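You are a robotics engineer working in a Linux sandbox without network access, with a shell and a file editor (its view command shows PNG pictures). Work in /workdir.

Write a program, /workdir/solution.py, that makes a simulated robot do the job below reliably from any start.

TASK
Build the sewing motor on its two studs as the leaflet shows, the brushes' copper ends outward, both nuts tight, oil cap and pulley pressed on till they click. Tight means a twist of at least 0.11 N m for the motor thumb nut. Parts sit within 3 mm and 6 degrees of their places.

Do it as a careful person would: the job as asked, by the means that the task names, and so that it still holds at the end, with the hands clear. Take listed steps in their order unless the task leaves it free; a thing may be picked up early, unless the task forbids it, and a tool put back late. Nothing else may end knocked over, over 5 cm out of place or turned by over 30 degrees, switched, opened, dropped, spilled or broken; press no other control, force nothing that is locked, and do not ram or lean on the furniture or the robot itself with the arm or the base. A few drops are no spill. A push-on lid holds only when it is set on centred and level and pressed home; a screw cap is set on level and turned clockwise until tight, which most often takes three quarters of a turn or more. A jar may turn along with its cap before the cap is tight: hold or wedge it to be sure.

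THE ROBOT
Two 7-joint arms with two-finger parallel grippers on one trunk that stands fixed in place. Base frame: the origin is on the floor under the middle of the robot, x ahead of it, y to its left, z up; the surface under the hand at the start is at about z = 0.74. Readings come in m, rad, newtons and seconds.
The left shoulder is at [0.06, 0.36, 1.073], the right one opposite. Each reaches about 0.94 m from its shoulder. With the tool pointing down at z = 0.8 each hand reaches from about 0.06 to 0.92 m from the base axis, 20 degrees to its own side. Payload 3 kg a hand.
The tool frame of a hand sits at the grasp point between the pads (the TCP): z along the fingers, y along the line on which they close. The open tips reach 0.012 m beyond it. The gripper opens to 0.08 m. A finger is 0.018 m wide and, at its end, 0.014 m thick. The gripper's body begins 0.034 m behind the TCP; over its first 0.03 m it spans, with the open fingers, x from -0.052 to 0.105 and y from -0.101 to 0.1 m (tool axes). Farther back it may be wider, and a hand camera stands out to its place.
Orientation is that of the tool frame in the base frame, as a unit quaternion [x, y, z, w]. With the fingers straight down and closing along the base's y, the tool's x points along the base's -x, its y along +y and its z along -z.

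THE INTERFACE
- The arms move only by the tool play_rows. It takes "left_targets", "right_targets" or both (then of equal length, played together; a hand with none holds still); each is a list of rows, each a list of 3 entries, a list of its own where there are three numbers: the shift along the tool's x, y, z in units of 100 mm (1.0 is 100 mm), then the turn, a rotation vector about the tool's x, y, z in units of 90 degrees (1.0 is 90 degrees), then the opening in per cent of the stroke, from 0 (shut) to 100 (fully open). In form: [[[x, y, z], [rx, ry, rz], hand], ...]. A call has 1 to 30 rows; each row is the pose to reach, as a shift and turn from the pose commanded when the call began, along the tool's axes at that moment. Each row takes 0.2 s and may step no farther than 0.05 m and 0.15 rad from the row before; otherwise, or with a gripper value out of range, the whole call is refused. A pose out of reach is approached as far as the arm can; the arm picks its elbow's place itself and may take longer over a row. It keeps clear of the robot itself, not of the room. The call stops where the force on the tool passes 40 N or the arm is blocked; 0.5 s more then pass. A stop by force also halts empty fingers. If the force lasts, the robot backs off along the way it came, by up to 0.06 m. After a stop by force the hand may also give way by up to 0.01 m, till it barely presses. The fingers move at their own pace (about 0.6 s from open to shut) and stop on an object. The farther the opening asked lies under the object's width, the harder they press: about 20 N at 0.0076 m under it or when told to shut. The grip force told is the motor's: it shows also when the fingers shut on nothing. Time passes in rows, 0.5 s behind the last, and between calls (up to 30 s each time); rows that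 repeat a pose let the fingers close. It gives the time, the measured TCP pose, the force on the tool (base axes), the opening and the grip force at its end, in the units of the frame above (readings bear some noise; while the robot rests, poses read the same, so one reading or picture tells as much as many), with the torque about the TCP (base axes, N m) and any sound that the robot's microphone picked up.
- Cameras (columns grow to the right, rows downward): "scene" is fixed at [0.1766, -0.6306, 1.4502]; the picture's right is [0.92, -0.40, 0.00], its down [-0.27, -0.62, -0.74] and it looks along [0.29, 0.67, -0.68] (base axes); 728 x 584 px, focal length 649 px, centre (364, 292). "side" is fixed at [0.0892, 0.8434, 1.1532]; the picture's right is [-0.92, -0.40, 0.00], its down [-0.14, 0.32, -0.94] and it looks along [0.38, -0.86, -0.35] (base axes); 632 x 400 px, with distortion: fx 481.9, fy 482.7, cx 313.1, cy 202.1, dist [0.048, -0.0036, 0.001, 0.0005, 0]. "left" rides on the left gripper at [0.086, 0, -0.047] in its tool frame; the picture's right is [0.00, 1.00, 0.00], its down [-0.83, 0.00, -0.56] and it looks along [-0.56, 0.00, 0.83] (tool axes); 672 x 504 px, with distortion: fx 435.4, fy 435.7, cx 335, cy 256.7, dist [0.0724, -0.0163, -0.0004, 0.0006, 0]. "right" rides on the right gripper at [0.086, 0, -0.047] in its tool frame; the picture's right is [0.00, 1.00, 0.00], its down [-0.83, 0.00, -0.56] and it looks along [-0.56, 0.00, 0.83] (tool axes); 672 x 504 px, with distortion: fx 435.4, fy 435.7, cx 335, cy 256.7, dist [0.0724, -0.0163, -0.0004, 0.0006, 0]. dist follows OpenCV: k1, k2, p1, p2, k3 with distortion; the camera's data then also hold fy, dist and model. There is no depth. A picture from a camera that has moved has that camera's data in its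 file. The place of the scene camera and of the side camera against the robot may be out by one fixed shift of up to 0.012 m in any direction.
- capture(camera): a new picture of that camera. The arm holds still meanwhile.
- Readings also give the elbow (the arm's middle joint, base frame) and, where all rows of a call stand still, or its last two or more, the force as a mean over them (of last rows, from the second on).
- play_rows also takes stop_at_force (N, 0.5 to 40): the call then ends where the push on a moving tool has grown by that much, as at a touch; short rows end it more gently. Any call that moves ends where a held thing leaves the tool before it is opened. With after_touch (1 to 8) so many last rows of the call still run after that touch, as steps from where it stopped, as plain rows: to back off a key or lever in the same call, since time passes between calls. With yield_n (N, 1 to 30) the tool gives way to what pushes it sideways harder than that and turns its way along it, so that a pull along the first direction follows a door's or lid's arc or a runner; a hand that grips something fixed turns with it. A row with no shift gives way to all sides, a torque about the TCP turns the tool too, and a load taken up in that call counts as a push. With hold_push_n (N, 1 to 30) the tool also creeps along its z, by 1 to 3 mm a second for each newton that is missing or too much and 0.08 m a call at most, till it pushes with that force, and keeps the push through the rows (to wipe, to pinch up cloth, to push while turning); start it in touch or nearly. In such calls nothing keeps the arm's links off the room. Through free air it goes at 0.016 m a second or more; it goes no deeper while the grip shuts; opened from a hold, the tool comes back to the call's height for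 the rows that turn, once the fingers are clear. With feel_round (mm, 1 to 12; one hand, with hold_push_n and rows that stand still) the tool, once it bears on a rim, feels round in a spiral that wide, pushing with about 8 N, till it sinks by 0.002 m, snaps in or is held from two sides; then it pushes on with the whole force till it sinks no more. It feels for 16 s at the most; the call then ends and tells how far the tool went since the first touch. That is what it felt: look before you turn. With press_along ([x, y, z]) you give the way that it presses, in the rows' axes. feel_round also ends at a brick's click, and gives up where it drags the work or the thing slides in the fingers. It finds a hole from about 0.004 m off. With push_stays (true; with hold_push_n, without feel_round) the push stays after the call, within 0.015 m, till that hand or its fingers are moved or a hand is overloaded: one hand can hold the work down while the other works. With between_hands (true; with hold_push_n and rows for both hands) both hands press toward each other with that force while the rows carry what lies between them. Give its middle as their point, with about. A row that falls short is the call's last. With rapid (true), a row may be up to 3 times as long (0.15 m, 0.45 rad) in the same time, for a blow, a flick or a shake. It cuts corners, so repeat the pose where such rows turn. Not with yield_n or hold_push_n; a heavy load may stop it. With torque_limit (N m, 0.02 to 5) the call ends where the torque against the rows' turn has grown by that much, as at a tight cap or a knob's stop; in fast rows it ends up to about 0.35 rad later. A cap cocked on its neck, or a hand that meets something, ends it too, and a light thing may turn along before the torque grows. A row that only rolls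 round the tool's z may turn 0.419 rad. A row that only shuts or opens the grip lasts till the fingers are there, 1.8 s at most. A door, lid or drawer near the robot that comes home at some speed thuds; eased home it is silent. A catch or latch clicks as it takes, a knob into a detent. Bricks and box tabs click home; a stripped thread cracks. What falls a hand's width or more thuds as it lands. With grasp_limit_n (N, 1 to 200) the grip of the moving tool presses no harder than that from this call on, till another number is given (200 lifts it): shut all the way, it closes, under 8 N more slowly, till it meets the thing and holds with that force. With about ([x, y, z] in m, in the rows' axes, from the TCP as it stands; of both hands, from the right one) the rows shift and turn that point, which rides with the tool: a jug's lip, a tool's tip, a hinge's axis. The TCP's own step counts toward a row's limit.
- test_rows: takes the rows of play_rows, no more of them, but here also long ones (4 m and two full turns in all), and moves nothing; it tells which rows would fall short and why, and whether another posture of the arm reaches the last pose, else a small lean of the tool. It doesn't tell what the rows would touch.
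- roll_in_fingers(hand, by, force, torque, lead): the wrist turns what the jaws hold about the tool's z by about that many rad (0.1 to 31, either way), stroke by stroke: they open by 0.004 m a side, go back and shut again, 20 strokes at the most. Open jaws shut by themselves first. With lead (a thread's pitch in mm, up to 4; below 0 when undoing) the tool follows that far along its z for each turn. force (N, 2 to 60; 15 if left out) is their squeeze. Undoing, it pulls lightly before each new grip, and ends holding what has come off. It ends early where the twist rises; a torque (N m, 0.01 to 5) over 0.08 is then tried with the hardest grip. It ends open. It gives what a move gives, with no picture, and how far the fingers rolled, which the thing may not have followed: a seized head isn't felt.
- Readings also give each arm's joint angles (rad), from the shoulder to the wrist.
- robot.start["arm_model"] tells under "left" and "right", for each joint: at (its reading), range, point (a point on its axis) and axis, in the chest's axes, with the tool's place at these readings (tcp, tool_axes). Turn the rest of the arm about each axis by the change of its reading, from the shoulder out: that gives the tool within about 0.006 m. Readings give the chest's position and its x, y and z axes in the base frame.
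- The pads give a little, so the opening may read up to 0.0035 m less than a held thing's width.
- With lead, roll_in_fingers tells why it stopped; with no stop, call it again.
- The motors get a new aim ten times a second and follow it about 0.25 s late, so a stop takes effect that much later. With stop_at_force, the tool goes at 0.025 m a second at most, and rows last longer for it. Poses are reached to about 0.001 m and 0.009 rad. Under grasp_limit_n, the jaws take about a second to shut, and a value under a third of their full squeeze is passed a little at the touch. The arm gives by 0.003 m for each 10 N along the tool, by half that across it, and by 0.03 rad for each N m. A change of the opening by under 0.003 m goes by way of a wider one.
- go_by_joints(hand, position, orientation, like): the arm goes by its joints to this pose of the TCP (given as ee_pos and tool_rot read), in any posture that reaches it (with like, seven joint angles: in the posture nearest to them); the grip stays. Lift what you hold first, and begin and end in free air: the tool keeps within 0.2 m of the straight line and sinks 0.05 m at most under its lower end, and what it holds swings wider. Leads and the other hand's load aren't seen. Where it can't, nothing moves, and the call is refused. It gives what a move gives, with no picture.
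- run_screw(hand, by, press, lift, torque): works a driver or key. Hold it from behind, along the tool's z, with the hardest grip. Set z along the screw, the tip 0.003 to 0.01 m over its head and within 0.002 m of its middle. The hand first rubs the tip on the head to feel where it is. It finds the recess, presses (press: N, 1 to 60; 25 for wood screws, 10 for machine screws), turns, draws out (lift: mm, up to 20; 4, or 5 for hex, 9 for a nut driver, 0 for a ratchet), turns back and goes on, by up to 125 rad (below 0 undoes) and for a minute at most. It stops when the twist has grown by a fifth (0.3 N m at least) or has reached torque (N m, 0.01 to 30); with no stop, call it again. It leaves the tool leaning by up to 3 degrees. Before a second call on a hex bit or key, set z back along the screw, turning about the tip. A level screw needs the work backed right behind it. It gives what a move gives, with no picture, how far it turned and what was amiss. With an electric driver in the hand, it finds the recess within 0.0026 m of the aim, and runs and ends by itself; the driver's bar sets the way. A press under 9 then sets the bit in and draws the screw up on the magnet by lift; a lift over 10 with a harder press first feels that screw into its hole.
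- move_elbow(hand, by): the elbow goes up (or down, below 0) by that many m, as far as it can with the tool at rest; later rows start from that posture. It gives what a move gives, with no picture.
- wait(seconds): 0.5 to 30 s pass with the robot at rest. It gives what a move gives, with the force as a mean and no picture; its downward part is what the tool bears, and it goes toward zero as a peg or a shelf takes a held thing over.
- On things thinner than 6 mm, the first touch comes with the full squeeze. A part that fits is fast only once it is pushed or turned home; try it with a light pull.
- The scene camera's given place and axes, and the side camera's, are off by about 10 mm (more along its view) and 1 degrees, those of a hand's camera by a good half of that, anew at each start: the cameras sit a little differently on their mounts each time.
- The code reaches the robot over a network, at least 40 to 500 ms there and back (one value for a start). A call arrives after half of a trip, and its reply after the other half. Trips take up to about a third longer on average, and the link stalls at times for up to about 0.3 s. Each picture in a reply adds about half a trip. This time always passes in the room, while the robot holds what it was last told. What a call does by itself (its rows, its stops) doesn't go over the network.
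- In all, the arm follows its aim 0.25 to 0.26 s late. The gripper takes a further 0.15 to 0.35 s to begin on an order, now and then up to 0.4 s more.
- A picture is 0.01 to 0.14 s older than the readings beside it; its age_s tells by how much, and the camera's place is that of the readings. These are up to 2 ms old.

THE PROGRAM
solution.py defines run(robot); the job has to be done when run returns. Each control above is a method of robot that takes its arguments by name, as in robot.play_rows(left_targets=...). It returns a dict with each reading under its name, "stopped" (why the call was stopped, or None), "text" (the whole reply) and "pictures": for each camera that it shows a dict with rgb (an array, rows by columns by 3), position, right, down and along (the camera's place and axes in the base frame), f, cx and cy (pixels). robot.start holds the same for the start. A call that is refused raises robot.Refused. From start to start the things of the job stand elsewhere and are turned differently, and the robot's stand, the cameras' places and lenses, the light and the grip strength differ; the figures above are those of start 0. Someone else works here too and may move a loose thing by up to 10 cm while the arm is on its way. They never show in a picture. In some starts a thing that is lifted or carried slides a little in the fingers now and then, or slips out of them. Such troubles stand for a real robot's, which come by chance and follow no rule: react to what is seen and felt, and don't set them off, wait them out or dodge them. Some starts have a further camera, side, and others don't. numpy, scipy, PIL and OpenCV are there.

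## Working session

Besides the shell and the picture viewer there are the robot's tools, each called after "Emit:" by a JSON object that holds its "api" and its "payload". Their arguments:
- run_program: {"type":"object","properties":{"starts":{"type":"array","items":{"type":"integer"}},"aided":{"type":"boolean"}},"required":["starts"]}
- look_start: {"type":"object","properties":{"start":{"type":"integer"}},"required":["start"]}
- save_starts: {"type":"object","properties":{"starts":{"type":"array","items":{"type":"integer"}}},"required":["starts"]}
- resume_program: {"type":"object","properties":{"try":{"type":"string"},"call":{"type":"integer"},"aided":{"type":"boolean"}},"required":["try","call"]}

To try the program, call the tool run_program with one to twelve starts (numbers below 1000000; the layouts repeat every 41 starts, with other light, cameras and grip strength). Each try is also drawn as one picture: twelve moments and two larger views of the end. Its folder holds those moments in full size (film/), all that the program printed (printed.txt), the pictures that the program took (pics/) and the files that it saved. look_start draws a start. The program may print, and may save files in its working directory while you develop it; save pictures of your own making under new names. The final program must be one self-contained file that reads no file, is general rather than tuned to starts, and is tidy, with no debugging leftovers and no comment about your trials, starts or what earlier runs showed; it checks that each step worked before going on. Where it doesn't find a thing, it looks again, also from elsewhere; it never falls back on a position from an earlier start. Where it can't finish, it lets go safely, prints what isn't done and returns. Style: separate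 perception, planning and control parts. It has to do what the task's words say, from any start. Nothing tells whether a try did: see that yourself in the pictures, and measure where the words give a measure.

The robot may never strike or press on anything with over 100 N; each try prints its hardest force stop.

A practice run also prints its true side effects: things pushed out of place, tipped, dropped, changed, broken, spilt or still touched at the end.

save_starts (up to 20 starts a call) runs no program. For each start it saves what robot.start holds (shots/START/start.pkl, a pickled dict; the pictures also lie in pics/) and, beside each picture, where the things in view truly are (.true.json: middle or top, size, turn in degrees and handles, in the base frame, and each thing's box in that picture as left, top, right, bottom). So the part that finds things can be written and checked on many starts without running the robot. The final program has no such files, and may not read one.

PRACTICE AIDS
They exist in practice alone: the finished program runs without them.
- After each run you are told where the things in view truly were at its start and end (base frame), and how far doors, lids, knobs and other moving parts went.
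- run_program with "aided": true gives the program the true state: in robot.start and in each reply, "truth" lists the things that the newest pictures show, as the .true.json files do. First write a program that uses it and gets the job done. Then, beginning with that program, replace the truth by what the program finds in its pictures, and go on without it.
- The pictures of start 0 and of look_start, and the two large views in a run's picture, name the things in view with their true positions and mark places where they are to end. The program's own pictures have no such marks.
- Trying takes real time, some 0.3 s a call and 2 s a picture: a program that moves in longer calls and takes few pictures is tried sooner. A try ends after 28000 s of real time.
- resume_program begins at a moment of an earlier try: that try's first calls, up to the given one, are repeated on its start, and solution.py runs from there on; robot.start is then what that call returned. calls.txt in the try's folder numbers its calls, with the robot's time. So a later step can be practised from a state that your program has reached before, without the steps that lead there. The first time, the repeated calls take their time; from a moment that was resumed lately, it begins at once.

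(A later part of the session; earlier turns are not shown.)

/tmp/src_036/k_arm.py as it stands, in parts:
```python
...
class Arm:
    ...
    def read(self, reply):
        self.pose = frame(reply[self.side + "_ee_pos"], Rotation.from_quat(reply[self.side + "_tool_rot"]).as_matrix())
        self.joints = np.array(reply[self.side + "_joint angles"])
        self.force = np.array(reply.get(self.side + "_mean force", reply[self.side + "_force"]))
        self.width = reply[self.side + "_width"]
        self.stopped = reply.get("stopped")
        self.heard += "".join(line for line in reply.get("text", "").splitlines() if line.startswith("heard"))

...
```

```bash
cd /workdir; cat src/m_bench.py; sed -n 1,175p src/n_job.py
```

```text
# ======================================================================================
# The job: looking round
# ======================================================================================

SWEEP = [(-0.09, 0.33), (0.1, 0.33), (0.1, 0.11), (-0.09, 0.11)]


class Bench:
    """The two arms and what is known of the room; it takes the looks that keep this true."""

    def __init__(self, robot):
        self.arms = [Arm(robot, side) for side in ("left", "right")]
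        self.room = Room()
        self.motor = None
        self.refuted = []

    def make_way_for(self, arm):
        for other in self.arms:
            if other is not arm and self.room.board is not None:
                other.park(self.room)

    def see(self, point, distance, headings=ANY_HEADING, slant=0.0, arm=None):
        """Views of point: one, by the given arm or the one that is placed best, or none if no arm gets there."""
        for _ in range(3):
            looks = [(look[0] + 1.5 * looker.parked, looker, look[1:]) for looker in ([arm] if arm else self.arms)
                     if (look := plan_look(self.room, looker, point, distance, headings, slant))]
            if not looks:
                break
            _, looker, goal = min(looks, key=lambda look: look[0])
            try:
                self.make_way_for(looker)
                looker.travel(self.room, *goal, None if looker.load else FULL_OPENING)
                return [looker.look()]
            except Slipped:
                raise
            except Trouble as trouble:
                print(trouble)
        return []

    def sweep(self, arm, heading=0.0, slant=0.0):
        """Views that cover the arm's half of the board and the table round it."""
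        return [view for x, y in SWEEP for view in
                self.see(apply(self.room.board, [x, y * arm.chain.side, 0]), 0.33, [heading, heading + np.pi], slant, arm)]

    def circle(self, base, arm):
        """Close views of the base from four sides."""
        return [view for k in range(4) for view in
                self.see(base.middle, 0.21, [yaw_of(base.pose) + (25 + 90 * k) * DEG], CAMERA_PITCH, arm)]

    def survey(self, heading=0.0):
        """Finds the board, the base and the parts, and how the hand cameras sit."""
        room = self.room = Room()
        for arm in self.arms:
            arm.camera = Camera(arm.side)
            arm.move(shifted(arm.aim, Z * (1.14 - arm.aim[2, 3])))
        high = [view for arm in self.arms for view in
                self.see(np.array([0.52, 0.2 * arm.chain.side, BOARD_Z]), 0.54, [np.pi + heading], 8 * DEG, arm)]
        room.board = find_board(high)
        balance_colours(high)
        base = find_base(room, high) or find_base(room, [view for arm in self.arms for view in self.sweep(arm, heading + np.pi / 2)])
        if base is None:
            raise Trouble("the motor's base isn't in sight")
        base = Part(BASE, upright([*base.pose[:2, 3], BOARD_Z], yaw_of(base.pose)))
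        room.parts, wide, close = [base], [], []
        for arm in self.arms:
            wide += self.sweep(arm, heading)
            close += self.circle(base, arm)
        calibrate(high + wide + close, [base])
        if any(sum(edge_merit([view], base) > 0.3 for view in close if view.camera is arm.camera) < 2 for arm in self.arms):
            raise Trouble("the views of the base don't agree")
        del close
        room.board = find_board(wide)
        balance_colours(wide)
        room.parts += find_pegged(room, wide)
        room.set_stand(room.parts[-1])
        room.leaflet = find_leaflet(high + wide, room.board)
        self.motor = Motor(base)
        room.parts += find_parts(room, wide, LOOSE, room.parts)

    def loose(self, kind=None):
        """The known parts that still have to be fitted."""
        return [part for part in self.room.parts if part.kind in PINCHES and part not in self.motor.parts and kind in (None, part.kind)]

    def missing(self):
        """The kinds that still have to be fitted, and of which no loose part is known."""
        wanted = [step.kind for step in STEPS[len(self.motor.parts) - 1:]]
        for part in self.loose():
            if part.kind in wanted:
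                wanted.remove(part.kind)
        return wanted

    def refresh(self, views):
        """Forgets the loose parts that the views don't bear out, and finds those that are missing or have moved into sight."""
        room, unseen = self.room, []
        for part in (part for part in self.loose() if not part.on_peg):
            near = seen_in(views, part.middle, part.shape.radius)
            if not near:
                unseen.append(part)
            elif refit(near, part, 0.003, screens_for(room, part)).merit < LIKELY:
                room.parts.remove(part)
        for berth in room.berths:
            found = berth.kind in self.missing() and first(resight(room, view, berth) for view in seen_in(views, berth.middle))
            if found and found.merit > SURE and not any(overlap(found, part) for part in self.loose()):
                room.put_back(found)
        phantoms = [part for part in self.refuted if sum(overlap(part, other) for other in self.refuted) > 1]
        for found in find_parts(room, views, self.missing() + [part.kind for part in unseen], room.parts + phantoms):
            if found.kind not in self.missing() and found.merit > SURE:
                room.parts.remove(min((part for part in unseen if part.kind is found.kind and part in room.parts),
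                                      key=lambda part: np.linalg.norm(part.middle - found.middle)))
            if found.kind in self.missing():
                room.parts.append(found)

    def refute(self, part):
        """Forgets a part that a close look didn't bear out (on a peg: three such looks), and looks round its place."""
        self.refuted.append(part)
        if not part.on_peg or self.refuted.count(part) > 2:
            self.room.parts.remove(part)
            self.look_near(part.middle)

    def look_near(self, place):
        """Looks over the ground round a place where a part was last: from above, and while something is missing, from two sides."""
        point, views = np.array([*place[:2], BOARD_Z]), []
        away = np.arctan2(*(point - self.motor.base.middle)[1::-1])
        for headings, slant in ((ANY_HEADING, 0), ([away + 60 * DEG], 26), ([away - 60 * DEG], 26)):
            if not views or self.missing():
                views += self.see(point, 0.32, headings, slant * DEG)
                self.refresh(views)

    def look_everywhere(self, turn_number):
        """Looks over the whole bench, from other sides each time."""
        heading, slant = [(90, 0), (45, 22), (135, 22), (0, 0)][turn_number % 4]
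        self.refresh([view for arm in sorted(self.arms, key=lambda arm: arm.parked) for view in self.sweep(arm, heading * DEG, slant * DEG)])

    def find_motor(self, arm):
        """Makes sure where the motor stands, looking from farther off."""
        motor = self.motor
        for distance, bearing in ((0.26, 60), (0.36, 150), (0.36, 100)):
            headings = yaw_of(motor.base.pose) + np.array([bearing, bearing + 180]) * DEG
            for view in self.see(motor.base.middle, distance, headings, 25 * DEG, arm):
                if measure_motor(view, motor, arm.load):
                    return
                known, base = motor.base.pose, find_base(self.room, [view], self.loose() + held_part(view, arm.load))
                if base:
                    motor.move_to(upright([*base.pose[:2, 3], BOARD_Z], yaw_of(turned_like(base, known))))
                    if measure_motor(view, motor, arm.load):
                        return
                    motor.move_to(known)
        raise Trouble("the motor isn't in sight")

    def inspect(self, arm, step, view=None):
        """A step's part as it sits on the motor: as the given view shows it, or from the sides if that leaves a doubt."""
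        seat, found = self.motor.seat(step), []
        sides = (side for bearing in (90, -90) for side in
                 self.see(apply(seat, step.kind.shape.middle), 0.17, [yaw_of(seat) + bearing * DEG], 35 * DEG, arm))
        for view in itertools.chain(filter(None, [view]), sides):
            measure_motor(view, self.motor)
            found.append(measure_seated(view, self.motor, step))
            if found[-1].merit > 0.3 and self.motor.is_home(found[-1], step):
                return found[-1]
        return max(found, key=lambda part: part.merit, default=Part(step.kind, seat))


# ======================================================================================
# The job: taking, setting down and fitting parts
# ======================================================================================

GENTLY, FIRMLY, SNAPPING = 7, 11, 26
SEATED, TIGHT, TIGHTER = 0.08, 0.115, 0.14
NUT_OPENING = 0.024
SNAP_ON = (CAP, PULLEY)
GIVE = 0.15 * MM
PECKS = [radius * MM * turn(Z * (radius + 2 * np.pi * (k * stride % count) / count))[:2, 0]
         for radius, count, stride in ((0.7, 5, 2), (1.3, 8, 3), (2.1, 11, 4)) for k in range(count)]


class Builder:
    """Works through the leaflet; faults lists what it couldn't make sure of."""

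    def __init__(self, bench):
        self.bench, self.room, self.motor = bench, bench.room, bench.motor
        self.faults = []

    def take(self, plan):
        """Picks a part up; False if a close look shows that it doesn't lie as was planned for."""
        arm, part, room = plan.arm, plan.part, self.room
        self.bench.make_way_for(arm)
        arm.travel(room, plan.pick.hover, plan.pick.posture, plan.pick.opening)
        found = resight(room, arm.look(), part)
        if found is None:
            arm.missed.append(plan.pick.hover)
            self.bench.refute(part)
            return False
        found.pose = turned_like(found, part.pose)
        room.parts[room.parts.index(part)] = found
        distance, angle = gap_between(squared(found) @ plan.hold.tool, plan.pick.pose)
        pick = found.kind is part.kind and distance < 0.005 and angle < 7 * DEG and next(picks(room, arm, found, [plan.hold]), None)
        if not pick:
            return False
        self.close_on(arm, found, pick, plan.hold)
        return True

    def close_on(self, arm, part, pick, hold):
        """Comes down round a part, grips it and lifts it."""
        arm.move(pick.hover @ frame(Z * 0.01), opening=pick.opening)
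        arm.way_out = pick.opening, pick.hover
        arm.move(pick.pose, pace=0.01, stop_at_force=GENTLY)
        arm.wait()
        if gap_between(pick.pose, arm.pose)[0] > 0.0028:
            arm.missed.append(pick.hover)
            raise Trouble("the fingers didn't get round the %s" % part.kind.name, part.middle)
        for _ in range(4):
            miss = (pick.pose - arm.pose)[:3, 3]
            if np.linalg.norm(miss[:2]) < 0.7 * MM:
                break
            arm.shift(miss, pick.pose[2, 3])
        arm.grip(0)
        if not (0.003 if hold.askew else hold.width - 0.0035) < arm.width < hold.width + 0.0025:
            arm.missed.append(pick.hover)
            raise Trouble("the grip on the %s is %.1f mm wide" % (part.kind.name, arm.width / MM), part.middle)
        self.room.lift(part)
        arm.load = Load(part.kind, inverse(arm.pose) @ part.pose, arm.width)
        arm.load.in_hand = measure_gripped(arm.look(), part, hold.askew)
        arm.way_out = pick.opening, pick.hover if part.on_peg else shifted(arm.aim, Z * 0.04)
        arm.withdraw()

    def check_hold(self, arm, view, most):
        """Measures the load anew; False if it has slid in the fingers by more than most, or turned."""
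        load = arm.load
        before, load.in_hand = load.in_hand, measure_load(view, load, self.motor.parts)
        distance, angle = slide_between(load.shape, before, load.in_hand)
        return distance < most and angle < 3 * DEG and abs(arm.width - load.width) < 0.0025

    def set_down(self, arm, hold=None, put=None, down=None):
        """Sets the load down as planned; without a plan, on a free spot and much as it hangs."""
        for _ in range(3):
            put, down = (put, down) if put else plan_unloading(self.room, arm, self.motor, hold)
            arm.travel(self.room, put.hover, put.posture)
            opening, arm.load.width = put.opening, arm.width
            if self.check_hold(arm, arm.look(), 0.002):
                break
            put = None
        self.let_go(arm, down, opening)

    def let_go(self, arm, down, opening):
        """Lowers the load to about the pose down, and opens."""
        load = arm.load
        in_stand = load.kind is ARMATURE and tilt_of(down) < 50 * DEG
        mark = np.zeros(3) if in_stand else load.shape.middle
        goal = shifted(arm.aim, apply(down, mark) - apply(arm.pose @ load.in_hand, mark))
        arm.way_out = opening, shifted(goal, Z * 0.04)
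        arm.go(shifted(goal, Z * 0.02))
        if not in_stand:
            arm.move(shifted(goal, Z * -0.0015), pace=0.003, stop_at_force=3)
        elif not self.push_home(arm, goal[2, 3], GENTLY, near=0.004):
            raise Trouble("the armature didn't go into its stand")
        arm.grip(opening)
        self.room.parts.append(Part(load.kind, settled(self.room, load.shape, down), on_peg=in_stand))
        arm.withdraw()

    def free_hand(self, arm):
        """Takes a hand clear and sets down what it holds: straight below, if it gets to no better place."""
        arm.withdraw()
        try:
            if arm.load:
                self.set_down(arm)
        except Trouble:
            down = arm.load and plan_lowering(self.room, arm)
            if down is None:
                raise
            self.let_go(arm, down, min(arm.width + 0.006, FULL_OPENING))

    @staticmethod
    def push_home(arm, height, force, deeper=0.0015, near=0.002):
        """Lowers the load till the tool is near height; True if it gets there. Where it is blocked, it pecks round about."""
        centre, least, pecks = arm.aim[:2, 3], np.inf, iter(PECKS)
        for _ in range(len(PECKS) + 12):
            arm.move(shifted(arm.aim, Z * (height - deeper - arm.aim[2, 3])), pace=0.005, stop_at_force=force)
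            short = arm.pose[2, 3] - height
            if short < near:
                return True
            if short < least - 0.001:
                centre, least, pecks = arm.aim[:2, 3] + GIVE * arm.force[:2], short, iter(PECKS)
            offset = next(pecks, None)
            if offset is None:
                break
            above = shifted(arm.aim, Z * (arm.pose[2, 3] + 0.002 - arm.aim[2, 3]))
            arm.play([(above, arm.opening), (frame([*(centre + offset), above[2, 3]], above[:3, :3]), arm.opening)])
        return False

    def sight_motor(self, arm, step):
        """Looks at the load and the motor together: the shift that brings the load over its way in, and whether the base was clear to see."""
        view = arm.look()
        if not self.check_hold(arm, view, 3.5 * step.play):
            raise Trouble("the %s has slid in the fingers" % step.name)
        seen = measure_motor(view, self.motor, arm.load)
        if step.kind is BRUSH:
            measure_plate(view, self.motor, arm.load)
        if step.over_shaft and (view.tool @ arm.load.in_hand)[2, 3] > step.entry + 0.015:
            measure_shaft(view, self.motor, arm.load)
        return (self.motor.way_in(step)[:3, 3] - (view.tool @ arm.load.in_hand)[:3, 3]) * [1, 1, 0], seen

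    def line_up(self, arm, step):
        """Brings the load to just over its way in; gives the opening that will free it."""
        for made_sure in (False, True):
            half, seat = plan_seating(self.room, arm, self.motor, step)
            arm.travel(self.room, seat.hover, seat.posture)
            miss, seen = self.sight_motor(arm, step)
            if made_sure or (seen and np.linalg.norm(miss) < 0.015):
                break
            self.bench.find_motor(arm)
        heading = wrap(yaw_of(self.motor.way_in(step)) + half * np.pi - yaw_of(arm.aim))
        over = nudged(arm.aim, np.r_[miss, Z * heading])
        arm.go(over)
        arm.way_out = seat.opening, over
        height = max(step.entry + 0.003 + arm.load.in_hand[2, 3], LOWEST_BETWEEN_STUDS)
        low = self.push_home(arm, height, GENTLY, 0)
        for tries in range(14 if low else 0):
            miss = self.sight_motor(arm, step)[0]
            if low and np.linalg.norm(miss) < step.play * (1 + tries / 10):
                return seat.opening
            low = arm.shift(miss, height)
        arm.missed.append(seat.hover)
        raise Trouble("the %s can't be lined up" % step.name)

    def insert(self, arm, step):
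        """Brings the load home from just over its way in; True if the hand has felt it arrive, False if it has to drop the rest."""
        hang = arm.load.in_hand[2, 3]
        height = self.motor.seat(step)[2, 3] + hang
        if step.kind in SNAP_ON:
            arrived = self.push_home(arm, height + 0.003, FIRMLY, 0)
            if arrived:
                arm.move(shifted(arm.aim, Z * (height - 0.007 - arm.aim[2, 3])), pace=0.002, stop_at_force=SNAPPING)
        elif step.kind is NUT:
            arrived = self.push_home(arm, height + 0.0045, 5)
            if arrived:
```

```bash
cd /workdir; sed -n 176,343p src/n_job.py; cat dev/hooks.py; cat dev/build.sh
```

```text
                self.screw_down(arm, step, height)
        elif arm.aim[2, 3] > LOWEST_BETWEEN_STUDS + 0.001:
            if step.over_shaft and self.push_home(arm, step.entry + hang - 0.006, FIRMLY, 0):
                arm.move(shifted(arm.aim, (self.motor.seat(step) - self.motor.way_in(step))[:3, 3]), stop_at_force=GENTLY)
            arrived = self.push_home(arm, max(height, LOWEST_BETWEEN_STUDS + 0.0015), FIRMLY)
        else:
            return False
        if not arrived:
            raise Trouble("the %s didn't go in" % step.name)
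        return True

    def screw_down(self, arm, step, height):
        """Runs the nut down stroke by stroke till it is seated, and twists it tight."""
        middle = frame([*((arm.pose @ arm.load.in_hand) + arm.aim - arm.pose)[:2, 3], height], arm.aim[:3, :3])
        start = middle @ upright((0, 0, 0), -STROKE / 2)
        arm.load = None

        def stopped_by(twist, angle=STROKE, pace=10 * DEG):
            """Grips the nut anew and turns it, by pace a row; True if it resists with that twist."""
            back = line_between(arm.aim, start, 5)
            arm.play([(arm.aim, NUT_OPENING)] + [(pose, NUT_OPENING) for pose in back] + [(start, NUT_OPENING), (start, 0)])
            if not 0.012 < arm.width < 0.021:
                raise Slipped("the fingers lost the %s" % step.name, middle[:3, 3])
            turned = line_between(arm.aim, start @ upright(Z * 0.0008, angle), round(angle / pace))
            return not arm.play([(pose, 0) for pose in turned], torque_limit=twist)

        seated = any(stopped_by(SEATED) and stopped_by(SEATED, 40 * DEG, 4 * DEG) for _ in range(40))
        tight = seated and (sum(stopped_by(TIGHTER, 40 * DEG, 2 * DEG) for _ in range(3)) > 1 or stopped_by(TIGHT, 40 * DEG, 2 * DEG))
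        if not tight:
            self.faults.append("the %s doesn't resist with the twist that makes it tight" % step.name)
        arm.grip(NUT_OPENING)
        arm.move(middle)

    def press_down(self, arm, step):
        """Presses on a part of the motor with the fingertips."""
        planned, seat = self.motor.seat(step), plan_seating(self.room, arm, self.motor, step)[1]
        arm.travel(self.room, seat.hover, seat.posture, step.straddle)
        measure_motor(arm.look(), self.motor)
        over = shifted(arm.aim, (self.motor.way_in(step) - planned)[:3, 3] * [1, 1, 0])
        arm.go(over)
        arm.way_out = step.straddle, over
        height = max(planned[2, 3] + FINGER_TIP, LOWEST_BETWEEN_STUDS)
        arm.move(shifted(over, Z * (height - over[2, 3])), pace=0.005, stop_at_force=SNAPPING if step.kind in SNAP_ON else FIRMLY)

    def fit(self, arm, step):
        """Puts the load on the motor, and makes sure that it sits in its place."""
        view, felt, place, arm.heard = None, False, self.motor.base.middle, ""
        try:
            opening = self.line_up(arm, step)
            felt = self.insert(arm, step)
            arm.grip(0.021 if step.kind is BRUSH else min(opening, arm.width + 0.009))
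            arm.way_out = arm.opening, arm.way_out[1]
            arm.move(shifted(arm.aim, Z * min(0.045, arm.way_out[1][2, 3] - arm.aim[2, 3])), pace=0.015)
            view = arm.look()
        except Slipped as slip:
            if np.linalg.norm((slip.place - place)[:2]) > 0.05:
                raise
            print("%s: %s" % (step.name, slip))
        arm.withdraw()
        for pressed in range(3):
            part = self.bench.inspect(arm, step, view)
            if part.merit < (0.12 if felt else LIKELY):
                raise Trouble("the %s isn't in its place" % step.name, place)
            home = self.motor.is_home(part, step) and (step.kind not in SNAP_ON or "snap" in arm.heard)
            if home or pressed == 2:
                break
            view = None
            try:
                self.press_down(arm, step)
            except Trouble as trouble:
                print("%s: %s" % (step.name, trouble))
            arm.withdraw()
        if not home:
            self.faults.append("the %s doesn't seem to be home" % step.name)
        self.motor.parts.append(part)
        self.room.parts.append(part)

    def transfer(self, plan, step=None):
        """Carries out a plan; True if that has fitted the step's part."""
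        if self.take(plan):
            if not plan.put:
                self.fit(plan.arm, step)
                return True
            self.set_down(plan.arm, plan.hold, plan.put, plan.down)
        return False

    def uncover(self, kind):
        """Moves a large part elsewhere (the armature: into its stand), and looks where it lay."""
        for part in self.bench.loose(kind):
            plan = None if part.on_peg else plan_shift(self.room, self.bench.arms, self.motor, part, kind is ARMATURE)
            if plan:
                self.transfer(plan)
                self.bench.look_near(part.middle)

    def searches(self):
        """Ways to find a missing part, in the order in which to try them."""
        looks = [functools.partial(self.bench.look_everywhere, turn_number) for turn_number in range(4)]
        moves = [functools.partial(self.uncover, kind) for kind in (ARMATURE, SHIELD, PLATE, FIELD)]
        return iter([looks[0], moves[0], *looks[1:3], *moves[1:], looks[3]])

    def recover(self, trouble):
        """Frees the hands after a trouble, and looks at what it may have changed."""
        for arm in self.bench.arms:
            self.free_hand(arm)
        if trouble.place is not None:
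            self.bench.look_near(trouble.place)

    def complete(self, step):
        """Tries till a step is done; False if it can't be."""
        trouble, told, searches = None, [], self.searches()
        for _ in range(24):
            try:
                if trouble:
                    self.recover(trouble)
                    trouble = None
                if self.bench.loose(step.kind):
                    if self.attempt(step):
                        return True
                elif search := next(searches, None):
                    search()
                else:
                    print("%s: it isn't to be found" % step.name)
                    break
            except Trouble as error:
                print("%s: %s" % (step.name, error))
                trouble = error
                told.append(str(error))
                if told.count(told[-1]) > 5:
                    break
        return False

    def attempt(self, step):
        return self.transfer(plan_step(self.room, self.bench.arms, self.motor, step, self.bench.loose(step.kind)), step)

    def clear_away(self):
        """Sets down what the hands still hold, and takes them clear of the work."""
        for arm in sorted(self.bench.arms, key=lambda arm: arm.parked):
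            for _ in range(3):
                try:
                    self.free_hand(arm)
                    arm.park(self.room)
                except Trouble as trouble:
                    print(trouble)


def build(bench):
    """Fits the parts that are still missing, and tells what is left undone."""
    builder = Builder(bench)
    try:
        for step in STEPS[len(bench.motor.parts) - 1:]:
            if not builder.complete(step):
                break
    finally:
        builder.clear_away()
        undone = builder.faults + ["the %s isn't fitted" % step.name for step in STEPS[len(bench.motor.parts) - 1:]]
        print("Not done: " + "; ".join(undone) if undone else "The motor is built.")


def run(robot):
    bench = Bench(robot)
    for heading in (0, 90, 45):
        try:
            bench.survey(heading * DEG)
        except Trouble as trouble:
            print(trouble)
        else:
            return build(bench)
    print("Not done: nothing is fitted, since the board and the motor's base weren't found.")


# ---------------------------------------------------------------- development hooks
import pickle, time, os, traceback, sys, builtins
cv2.setNumThreads(1)
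np.set_printoptions(precision=2, suppress=True, linewidth=220)
G = globals()
class D:
    calls = 0; clock = 0; truth = []; looks = 0; tag = ''; bench = None; last = None; t0 = time.time(); limit = 6000
def print(*a):
    with open('log.txt', 'a') as f: builtins.print('[%4d %4.0f]' % (D.calls, D.clock), *a, file=f)
def _named():
    out = {}
    for k, v in G.items():
        if isinstance(v, type) and v.__module__ == D.__module__: out[k] = v
        if isinstance(v, Kind):
            out[k] = v; out[k + '.shape'] = v.shape
        if k in ('UP', 'DOWN', 'ON_X', 'ON_X_TOO', 'ON_Y'): out[k] = v
    return out
def dump(obj, path):
    ids = {id(v): k for k, v in _named().items()}
    class P(pickle.Pickler):
        def persistent_id(s, o): return 'robot' if isinstance(o, Spy) else ids.get(id(o))
    with open(path, 'wb') as f: P(f).dump(obj)
def undump(path, robot=None):
    names = dict(_named(), robot=robot)
    class U(pickle.Unpickler):
        def persistent_load(s, k): return names[k]
    return U(open(path, 'rb')).load()
class Spy:
    def __init__(s, r): s.r = r; s.start = r.start; s.Refused = r.Refused
    def __getattr__(s, n):
        f = getattr(s.r, n)
        def g(**k):
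            D.calls += 1
            if time.time() - D.t0 > D.limit: print('REAL TIME OUT'); raise SystemExit
            try: r = f(**k)
            except s.Refused as e:
                print('REFUSED', n, e, {a: np.array(b) for a, b in k.items() if a in ('position', 'orientation', 'like')}); raise
            D.clock = r.get('clock', D.clock)
            if 'left_width' in r: D.last = r
            if r.get('truth'): D.truth = r['truth']
            extra = [l for l in r['text'].split('\n') if l and not l.startswith(('stops so far', 'left', 'right', 'chest', 'clock', 'stopped', 'truth', 'taken', 'head pan')) and n != 'capture']
            h = k.get('hand') or ('left' if 'left_targets' in k else 'right')
            if 'torque_limit' in k:
                if r.get('stopped') or k['torque_limit'] > 0.08 or len(k[h + '_targets']) != 10:
                    print('    ~ limit %.3f rows %d' % (k['torque_limit'], len(k[h + '_targets'])), (r.get('stopped') or 'ran')[:18], 'w%.1f' % (1e3 * r[h + '_width']), 'g%.1f' % r[h + '_grasp_force'], 'T', np.array(r[h + '_wrist_torque']), 'F', np.array(r[h + '_force']), *extra, [(mm(t['centre'])[2], t.get('yaw')) for t in D.truth if 'nut' in t['name'] and np.linalg.norm(np.array(t['centre']) - r[h + '_ee_pos']) < 0.03])
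            elif r.get('stopped') or extra:
                print('    .', n, 'z%.1f' % (1e3 * (r[h + '_ee_pos'][2] - BOARD_Z)), 'F', np.array(r[h + '_force']), 'T', np.array(r[h + '_wrist_torque']), (r.get('stopped') or '')[:150].replace('the commanded pose now', '').replace('the force on the tool changed by as much as was asked', 'FORCE')[:110], *extra)
            return r
        return g
def wrapf(owner, name, before=None, after=None):
    f = owner[name] if isinstance(owner, dict) else getattr(owner, name)
    def g(*a, **k):
        if before: before(*a, **k)
        r = f(*a, **k)
        if after: after(r, *a, **k)
        return r
    owner.__setitem__(name, g) if isinstance(owner, dict) else setattr(owner, name, g)
def mm(v): return np.round(np.array(v) * 1e3, 1)
def lean(T): return np.arctan2(T[2, 0], -T[2, 2]) / DEG
def terr(part):
    key = {'thumb nut': 'nut', 'upper shield': 'upper end', 'motor base': 'lower end', 'oil wick': 'wick'}.get(part.kind.name, part.kind.name)
    c = [t for t in D.truth if key in t['name']]
    if not c: return ''
    t = min(c, key=lambda t: np.linalg.norm(t['centre'] - part.middle))
    return 'truth-%s tilt%d' % (mm(t['centre'] - part.middle), t['tilt'])
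def desc(p): return 'None' if p is None else '%s at %s tilt %.0f yaw %.0f m%.2f %s' % (p.kind.name, mm(p.middle - Z * BOARD_Z), tilt_of(p.pose) / DEG, yaw_of(p.pose) / DEG, p.merit, terr(p))
def saved_look(v, arm):
    D.looks += 1; os.makedirs('looks', exist_ok=True)
    b = D.bench
    dump(dict(png=cv2.imencode('.png', v.rgb)[1], f={k: x for k, x in v.__dict__.items() if k not in ('rgb', 'usable')}, load=arm.load, room=b.room, motor=b.motor, truth=D.truth, tag=D.tag, aim=arm.aim), 'looks/%04d.pkl' % D.calls)
wrapf(Arm, 'look', after=saved_look)
wrapf(Bench, '__init__', before=lambda s, r: setattr(D, 'bench', s))
wrapf(Bench, 'survey', after=lambda r, s, *a: [print('  found', desc(p)) for p in s.room.parts if not p.on_peg])
wrapf(Bench, 'refresh', before=lambda s, v: setattr(D, 'before', s.loose()), after=lambda r, s, v: print('  refresh', len(v), 'views:', 'missing', [k.name for k in s.missing()], 'new', [desc(p) for p in s.loose() if p not in D.before]))
def at_attempt(s, step):
    D.tag = step.name; os.makedirs('state', exist_ok=True); dump(s.bench, 'state/%d.pkl' % D.calls); print('==', step.name, 'real %.0f' % (time.time() - D.t0))
wrapf(Builder, 'attempt', before=at_attempt)
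wrapf(G, 'plan_step', after=lambda p, *a: print('  plan', p.arm.side, p.part.kind.name, 'lean %.0f head %.0f c%.1f open+%.0f' % (lean(p.pick.pose), yaw_of(p.pick.pose) / DEG, p.pick.cost, 1e3 * (p.pick.opening - p.hold.width)), 'SKEW' * p.hold.askew, 'PUT lean %.0f tilt %.0f at %s' % (lean(p.put.pose), tilt_of(p.down) / DEG, mm(p.down[:2, 3])) if p.put else ''))
wrapf(G, 'resight', after=lambda r, room, v, p, *a: print('  resight', desc(r), 'moved', mm(r.middle - p.middle) if r else ''))
wrapf(G, 'measure_gripped', after=lambda r, v, p, *a: print('  gripped w%.1f' % (v.opening * 1e3), 'in hand', mm(r[:3, 3]), 'vs', mm((inverse(v.tool) @ p.pose)[:3, 3]), 'm%.2f' % edge_merit([v], Part(p.kind, v.tool @ r)), 'grip', D.last[v.camera.side + '_grasp_force'], terr(Part(p.kind, v.tool @ r))))
wrapf(G, 'measure_load', after=lambda r, v, l, sc=(): print('  load m%.2f' % edge_merit([v], Part(l.kind, v.tool @ r), sc), 'w%.1f' % (v.opening * 1e3), '' if r is l.in_hand else 'SLID %s %.1f deg' % (mm(apply(r, l.shape.middle) - apply(l.in_hand, l.shape.middle)), slide_between(l.shape, r, l.in_hand)[1] / DEG), terr(Part(l.kind, v.tool @ r))))
wrapf(Builder, 'sight_motor', after=lambda r, s, arm, st: print('  miss(tool)', mm(r[0] @ arm.aim[:3, :3])[:2], 'z%.1f' % mm(arm.pose[2, 3] - BOARD_Z), 'pose-aim', mm((arm.pose - arm.aim)[:3, 3] @ arm.aim[:3, :3]), 'base', mm(s.motor.base.pose[:2, 3]), '%.2f' % (yaw_of(s.motor.base.pose) / DEG), 'm%.2f' % D.base_merit, '' if r[1] else 'UNSEEN', 'F', arm.force))
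def _base_merit(r, v, m, load=None): D.base_merit = edge_merit([v], m.base, [p for p in m.parts[1:] if p.shape.radius > 0.016] + held_part(v, load))
wrapf(G, 'measure_motor', after=_base_merit)
for n in ('find_motor', 'look_near', 'look_everywhere', 'refute'): wrapf(Bench, n, before=lambda *a, n=n: print('  >', n))
for n in ('press_down', 'uncover', 'set_down', 'let_go'): wrapf(Builder, n, before=lambda *a, n=n: print('  >', n))
def guarded(owner, name):
    f = getattr(owner, name)
    def g(*a, **k):
        try: return f(*a, **k)
        except Trouble: raise
        except Exception:
            print('BUG', traceback.format_exc()); raise Trouble('bug')
    setattr(owner, name, g)
for n in ('attempt', 'recover', 'uncover'): guarded(Builder, n)
guarded(Bench, 'look_everywhere')
def _push(arm, height, *a, f=Builder.push_home, **k):
    n = D.calls; r = f(arm, height, *a, **k); print('  pushed', r, 'in', D.calls - n, 'short %.1f' % mm(arm.pose[2, 3] - height), 'F', arm.force); return r
Builder.push_home = staticmethod(_push)
wrapf(G, 'measure_seated', after=lambda r, v, m, st: print('  seated', desc(r), 'off', mm(r.pose[:3, 3] - m.seat(st)[:3, 3])))
_run = run
def run(robot):
    t0 = time.time(); spy = Spy(robot)
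    try:
        if robot.start['clock'] > 0:
            d, n = open('/workdir/dev/resume.txt').read().split()[:2]
            D.calls = int(n); D.bench = bench = undump('/workdir/runs/%s/state/%s.pkl' % (d, n), spy)
            if 'experiment' in G: experiment(bench)
            else: build(bench)
        else: _run(spy)
    except (Exception, SystemExit): print(traceback.format_exc())
    print('END real %.0f cpu %.0f' % (time.time() - t0, time.process_time()))
    try: final_looks(spy)
    except (Exception, SystemExit): print(traceback.format_exc())
    builtins.print(open('log.txt').read().split('] END')[0].split('\n')[-2][:150])
def final_looks(spy):
    D.limit += 600
    if not spy.start.get('truth'): return
    seen = {}
    for c in spy.start['pictures']:
        for t in spy.capture(camera=c).get('truth', []): seen[t['name'], tuple(t['centre'])] = t
    b = D.bench.motor.base.pose
    for t in sorted(seen.values(), key=lambda t: t['centre'][2]): print('  true', t['name'], mm(apply(inverse(b), t['centre'])), 'tilt', t['tilt'], 'yaw %.0f' % wrap(t['yaw'] - yaw_of(b) / DEG, 360))
#!/bin/bash
# build.sh [dev [extra.py]] : concatenates src (and the hooks) into solution.py
cd /workdir; cat src/*.py > solution.py
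if [ "$1" = dev ]; then cat dev/hooks.py $2 >> solution.py; fi
python -c "import ast;ast.parse(open('solution.py').read())" && wc -l solution.py
```

```bash
cd /workdir; cat > dev/ed.py <<'E'
def _p(f): return '/workdir/'+('' if '/' in f else 'src/')+f+('' if '.' in f else '.py')
def sub(f,a,b,n=1):
    f=_p(f); s=open(f).read(); assert s.count(a)>=1,(f,a); open(f,'w').write(s.replace(a,b) if n==0 else s.replace(a,b,n))
def cut(f,a,b,new):
    f=_p(f); s=open(f).read(); i=s.index(a); j=s.index(b,i) if b else len(s); open(f,'w').write(s[:i]+new+s[j:])
E
diff -r src /tmp/src_036 && echo same; python /tmp/e1.py && diff -r src /tmp/src_036 | wc -l; cat dev/mock1.py; cat dev/lk.py; cat dev/x6.py; cat src/f_kin.py | sed -n 1,40p
```

```text
same
147
# control-flow test: perfect arms, stubbed perception, random troubles
exec(open('/workdir/dev/t12.py').read().split("if __name__")[0])
import random,traceback
P=float(os.environ.get('P',0.06))
def luck(p=1): return random.random()<P*p
class Mock:
    class Refused(Exception): pass
    def __init__(s):
        s.start=pickle.load(open('/workdir/shots/0/start.pkl','rb')); s.st=dict(s.start); s.n=0; s.want=0.02; s.strokes=0
        s.C={h:Chain(s.start['arm_model'][h],np.array(s.start['chest position'])) for h in ('left','right')}
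    def T(s,h): return frame(s.st[h+'_ee_pos'],Rotation.from_quat(s.st[h+'_tool_rot']).as_matrix())
    def set(s,h,T,q):
        Q,ok=s.C[h].solve(T[None],np.array([q]),ease=0.2)
        if not ok[0]: T=s.C[h].tools(Q)[0]
        s.st[h+'_ee_pos']=T[:3,3]; s.st[h+'_tool_rot']=Rotation.from_matrix(T[:3,:3]).as_quat(); s.st[h+'_joint angles']=Q[0]
    def play_rows(s,**kw):
        h='left' if 'left_targets' in kw else 'right'; rows=kw[h+'_targets']; r=rows[-1]; s.n+=1; s.st['stopped']=None; s.st['text']=''
        assert 1<=len(rows)<=30; prev=np.eye(4)
        for x in rows:
            T=frame(np.array(x[0])*0.1,turn(np.array(x[1])*np.pi/2)); d,a=gap_between(prev,T); v=turn_vector(prev[:3,:3].T@T[:3,:3])
            assert d<=0.05 and a<=(0.419 if np.hypot(*v[:2])<0.02 and d<0.002 else 0.15),(d,a,v); prev=T
        if kw.get('stop_at_force',0)>4 and luck(): s.st['stopped']='force'; r=rows[len(rows)//2]
        if kw.get('stop_at_force',0)>20 and not luck(3): s.st['text']='heard: snap'
        if 'torque_limit' in kw:
            s.strokes+=1
            if s.strokes>4 and not luck(2): s.st['stopped']='torque'; r=rows[0]
        s.set(h,s.T(h)@frame(np.array(r[0])*0.1,turn(np.array(r[1])*np.pi/2)),s.st[h+'_joint angles'])
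        w=r[2]*0.0008
        s.st[h+'_width']=w if w>0 else (s.want if s.st[h+'_width']>0 else 0)
        return s.st
    def go_by_joints(s,hand,position,orientation,like):
        s.n+=1; s.st['stopped']=None; s.set(hand,frame(position,Rotation.from_quat(orientation).as_matrix()),like)
        if luck(0.3) and any(a.load for a in bench.arms if a.side==hand):
            s.st[hand+'_width']=0; a=[a for a in bench.arms if a.load][0]; lost.append(a.load.kind)
        return s.st
    def wait(s,seconds): return s.st
    def capture(s,camera): return dict(pictures=s.start['pictures'])
class V:
    def __init__(s,pic,cam,tcp,w): s.tool=[a for a in bench.arms if a.camera is cam][0].pose
View=V
def resight(room,view,part):
    if luck(0.5): lost.append(part.kind); return None
    p=Part(part.kind,part.pose,part.on_peg); p.merit=0.6; return p
def measure_gripped(view,part,askew): return inverse(view.tool)@part.pose
def measure_load(view,load,screens=()): return frame(Z*0.003,turn(Y*0.1))@load.in_hand if luck(0.5) else load.in_hand
def measure_motor(view,motor,load=None): return not luck()
def measure_plate(*a): pass
def measure_shaft(*a): pass
def find_base(room,views,known=()): return bench.motor.base
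def measure_seated(view,motor,step):
    p=Part(step.kind,shifted(motor.seat(step),Z*0.004*luck(5))); p.merit=0.1 if luck(3) else 0.5; return p
def refresh(self,views):
    for kind in set(s.kind for s in STEPS):
        if sum(s.kind is kind for s in STEPS[len(self.motor.parts)-1:])>len(self.loose(kind)) and not luck(6):
            p=Part(kind,np.eye(4)); sp=free_spots(self.room,p,self.motor,self.arms)
            p.pose=self.room.rest_pose(kind.shape,turn(Z*random.random()*6)@random.choice(kind.rests),random.choice(sp)); self.room.parts.append(p); print('   refound',kind.name,round(tilt_of(p.pose)/DEG))
Bench.refresh=refresh
_c=Builder.close_on
def close_on(s,arm,part,pick,hold): rb.want=hold.width-0.0005; rb.strokes=0; return _c(s,arm,part,pick,hold)
Builder.close_on=close_on
for s in map(int,sys.argv[1:]):
    random.seed(s); lost=[]; rb=Mock(); bench=Bench(rb); bench.room,bench.motor,_=scene(s); t=time.time()
    for a in bench.arms: a.move(shifted(a.aim,Z*(1.14-a.aim[2,3])))
    print('====',s)
    try: build(bench)
    except Exception: traceback.print_exc()
    print(s,'calls',rb.n,'%.0fs'%(time.time()-t),flush=True)
# loads looks of dev runs
exec(open('/workdir/dev/p0.py').read())
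run=None
_h=open('/workdir/dev/hooks.py').read()
exec(_h[:_h.index('def saved_look')].replace("def print(*a)","def _p(*a)").replace('precision=2','precision=4'))
def rdir(r): return sorted(glob.glob('/workdir/runs/%s*'%r))[-1]
def look(r,n):
    d=undump('%s/looks/%04d.pkl'%(rdir(r),n)); v=View.__new__(View); v.__dict__.update(d['f']); v.rgb=cv2.imdecode(d['png'],1); v.mask_fingers()
    for k in ('load','room','motor','truth','tag','aim'): setattr(v,k,d[k])
    D.truth=v.truth
    return v
def looks(r): return sorted(int(os.path.basename(f)[:4]) for f in glob.glob(rdir(r)+'/looks/*.pkl'))
def items(v):
    out=[(p.shape,p.pose) for p in (v.motor.parts if v.motor else [])]
    return out+([(v.load.shape,v.tool@v.load.in_hand)] if v.load else [])
def raw(v,gamma=0.7): return (255*(v.rgb/255.)**gamma).astype(np.uint8)
if __name__=='__main__' and len(sys.argv)>2 and sys.argv[0].endswith('lk.py'):
    ims=[]
    for a in sys.argv[2:]:
        v=look(sys.argv[1],int(a.rstrip('o'))); im=draw(v,items(v)) if a.endswith('o') else raw(v)
        im=np.ascontiguousarray(im); cv2.putText(im,a+' '+v.tag,(5,20),0,0.6,(255,255,0),2); ims.append(im)
    sheet(ims,2 if len(ims)<=4 else 3,1.0 if len(ims)<=4 else 0.75)
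import random
try: START = int(os.getcwd().split('start')[-1])
except ValueError: START = -1
DROPPERS = (199, 200, 201, 202, 203)
D.limit = 3700
KEY = {'thumb nut': 'nut', 'upper shield': 'upper end', 'oil wick': 'wick', 'stud sleeve': 'sleeve', 'thrust washer': 'washer', 'oil cap': 'cap'}
def drop_on_way(self, arm, step):
    seat = plan_seating(self.room, arm, self.motor, step)[1]
    legs = plan_route(self.room, arm, seat.hover, seat.posture)
    free, f = arm.load.width + 0.008, random.random(); kind = arm.load.kind; speed = 0
    D.spare = [p.middle for p in self.bench.loose() if p.kind is kind]
    if random.random() > 0.2:
        for pose, joints in legs:
            if joints is None: arm.go(pose); continue
            q0 = arm.joints.copy(); at = lambda s: q0 + s * (joints - q0)
            Q = np.array([at(s) for s in np.linspace(0, 1, 400)]); P = arm.chain.tools(Q)
            pace = 0.04 * max(0.2, np.sin(np.pi * f)); ks = [int(f * 399)]
            def nxt(k, d):
                j = k
                while 0 <= j + d < 400 and gap_between(P[k], P[j + d])[0] < pace and gap_between(P[k], P[j + d])[1] < 0.13: j += d
                return j
            for _ in range(3): ks = [nxt(ks[0], -1)] + ks
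            for _ in range(3): ks = ks + [nxt(ks[-1], 1)]
            if ks[0] > 3: arm.swing(P[ks[0]], Q[ks[0]])
            else: arm.go(P[ks[0]])
            speed = gap_between(P[ks[3]], P[ks[4]])[0] / 0.2
            arm.load = None
            arm.play([(P[k], 0 if n < 2 else min(free, 0.08)) for n, k in enumerate(ks[1:])])
            break
    if arm.load: arm.grip(min(free, 0.08))
    D.drop = dict(kind=kind, at=arm.pose[:3, 3].copy(), speed=speed, call=D.calls)
    raise Slipped('the %s was dropped' % kind.name, arm.pose[:3, 3])
if START in DROPPERS:
    D.limit = 3300; D.spare = []; D.drop = None; D.drops = 0
    def drop_fit(self, arm, step):
        if D.drops: print('RECOVERED', step.name)
        if D.drops and random.random() < 0.6 or D.drops > 2: return self.set_down(arm)
        D.drops += 1
        drop_on_way(self, arm, step)
    Builder.fit = drop_fit
    _loose = Bench.loose
    Bench.loose = lambda s, kind=None: [p for p in _loose(s, kind) if kind is None or all(np.linalg.norm(p.middle - q) > 0.008 for q in D.spare)]
    Builder.searches = lambda s: iter([functools.partial(s.bench.look_everywhere, 0)])
    _near = Bench.look_near
    def near3(self, place):
        drop, D.drop = D.drop, None
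        if not drop: return _near(self, place)
        point, views, seen, calls, got = np.array([*place[:2], BOARD_Z]), [], {}, [], 0
        away = np.arctan2(*(point - self.motor.base.middle)[1::-1]); kind = drop['kind']
        for headings, slant in ((ANY_HEADING, 0), ([away + 60 * DEG], 26), ([away - 60 * DEG], 26)):
            new = self.see(point, 0.32, headings, slant * DEG); views += new; calls += [D.calls] * len(new)
            for t in D.truth: seen[t['name'], tuple(t['centre'])] = t
            if not got:
                self.refresh(views); got = len(views) * bool(self.loose(kind))
        mine = lambda: [t for t in seen.values() if KEY.get(kind.name, kind.name) in t['name'] and 'stand' not in t['name'] and all(np.linalg.norm(np.array(t['centre']) - q) > 0.01 for q in D.spare)]
        if not mine():
            for c in self.arms[0].robot.start['pictures']:
                for t in self.arms[0].robot.capture(camera=c).get('truth', []): seen[t['name'], tuple(t['centre'])] = t
        t = (mine() or [None])[-1]; b = inverse(self.motor.base.pose)
        print('DROP', kind.name, 'from h%.0f v%.2f motor %.0f' % (1e3 * (drop['at'][2] - BOARD_Z), drop['speed'], 1e3 * np.linalg.norm(apply(b, drop['at'])[:2])), 'looks', calls,
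              'TRUE went %.0f z%.0f tilt %d base %s' % (1e3 * np.linalg.norm((t['centre'] - drop['at'])[:2]), 1e3 * (t['centre'][2] - BOARD_Z), t['tilt'], mm(apply(b, t['centre']))[:2]) if t else 'NOTRUTH', 'FOUND%d' % got, [desc(p) for p in self.loose(kind)])
        os.makedirs('drops', exist_ok=True); dump(dict(drop, looks=calls, true=t, spare=D.spare, all=list(seen.values())), 'drops/%04d.pkl' % drop['call'])
    Bench.look_near = near3
    def build(bench):
        random.seed(START); builder = Builder(bench); lost = []
        while True:
            steps = list(STEPS); random.shuffle(steps)
            for step in steps:
                D.spare = []; D.drops = 0
                if bench.loose(step.kind) and lost.count(step.kind) < sum(s.kind is step.kind for s in STEPS):
                    if not builder.complete(step):
                        print('GAVE UP', step.name); lost.append(step.kind)
                        for arm in bench.arms:
                            try: builder.free_hand(arm)
                            except Trouble as e: print(e)


# ======================================================================================
# Planning: reach
# ======================================================================================

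LEAST_SLACK = 0.06
ANY_HEADING = np.arange(4) * np.pi / 2


def grip_axes(heading, lean=0.0):
    """Tool axes with the fingers down and the camera towards heading; a lean raises the camera's side."""
    return turn(Z * heading) @ turn(Y * -lean) @ np.diag([1.0, -1.0, -1.0])


class Chain:
    """The joints of one arm."""

    def __init__(self, model, chest):
        self.home = np.array(model["at"])
        self.low, self.high = np.array(model["range"]).T
        self.axes = unit(model["axis"])
        self.pivots = np.array(model["point"]) + chest
        self.tool = frame(np.array(model["tcp"]) + chest, np.array(model["tool_axes"]).T)
        self.side = np.sign(self.pivots[0, 1])
        self.cross = np.array([np.cross(np.eye(3), a) for a in self.axes])

    def links(self, Q):
        """For postures Q (n x 7): how each link has moved from the home posture (n x 7 x 4 x 4)."""
        a = (Q - self.home)[..., None, None]
        steps = np.zeros(Q.shape + (4, 4))
        steps[..., :3, :3] = np.eye(3) + np.sin(a) * self.cross + (1 - np.cos(a)) * (self.cross @ self.cross)
        steps[..., :3, 3] = self.pivots - (steps[..., :3, :3] @ self.pivots[..., None])[..., 0]
        steps[..., 3, 3] = 1
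        for k in range(1, 7):
            steps[:, k] = steps[:, k - 1] @ steps[:, k]
        return steps

    def tools(self, Q):
        return self.links(Q)[:, 6] @ self.tool
```

```bash
cd /workdir; grep -h -B3 "gripped w" runs/03[3-6]_start*/log.txt | awk '/resight/{k=$4" "$5} /gripped w/{for(i=1;i<=NF;i++) if($i ~ /^w[0-9]/) print k, $i}' | sed 's/^resight //' | grep -E "bush|nut|cap|pulley" | sort | uniq -c | awk '{printf "%s %s %s x%s; ", $2,$3,$4,$1} END{print ""}' | cut -c1-2500
```

```text
bearing bush w14.3 x1; bearing bush w14.7 x1; oil cap w32.8 x1; pulley w20.6  x1; pulley w20.7  x1; pulley w20.8  x2; pulley w20.9  x1; pulley w21.0  x2; pulley w21.3  x1; pulley w21.5  x1; thumb nut w17.0 x2; thumb nut w17.2 x1; 
```

```bash
cd /workdir; for f in runs/03[0-6]_start*/log.txt; do awk -v f=$f '/  plan /{k=$0; sub(/.*plan (left|right) /,"",k); sub(/ lean.*/,"",k); sk=($0~/SKEW/)} /gripped w/{for(i=1;i<=NF;i++) if($i ~ /^w[0-9]/ && !sk) print k"|"$i}' $f; done | grep -E "bush|nut" | sort | uniq -c | awk '{printf "%s %s x%s; ", $2,$3,$1} END{print ""}' | cut -c1-2500
```

```text
bearing bush|w14.2 x3; bearing bush|w14.3 x2; bearing bush|w14.4 x4; bearing bush|w14.5 x2; bearing bush|w14.6 x2; bearing bush|w14.7 x6; bearing bush|w14.8 x3; bearing bush|w14.9 x2; bearing bush|w15.0 x3; bearing bush|w15.1 x1; thumb nut|w16.4 x1; thumb nut|w16.5 x1; thumb nut|w16.6 x2; thumb nut|w16.8 x6; thumb nut|w16.9 x4; thumb nut|w17.0 x7; thumb nut|w17.1 x3; thumb nut|w17.2 x2; 
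```

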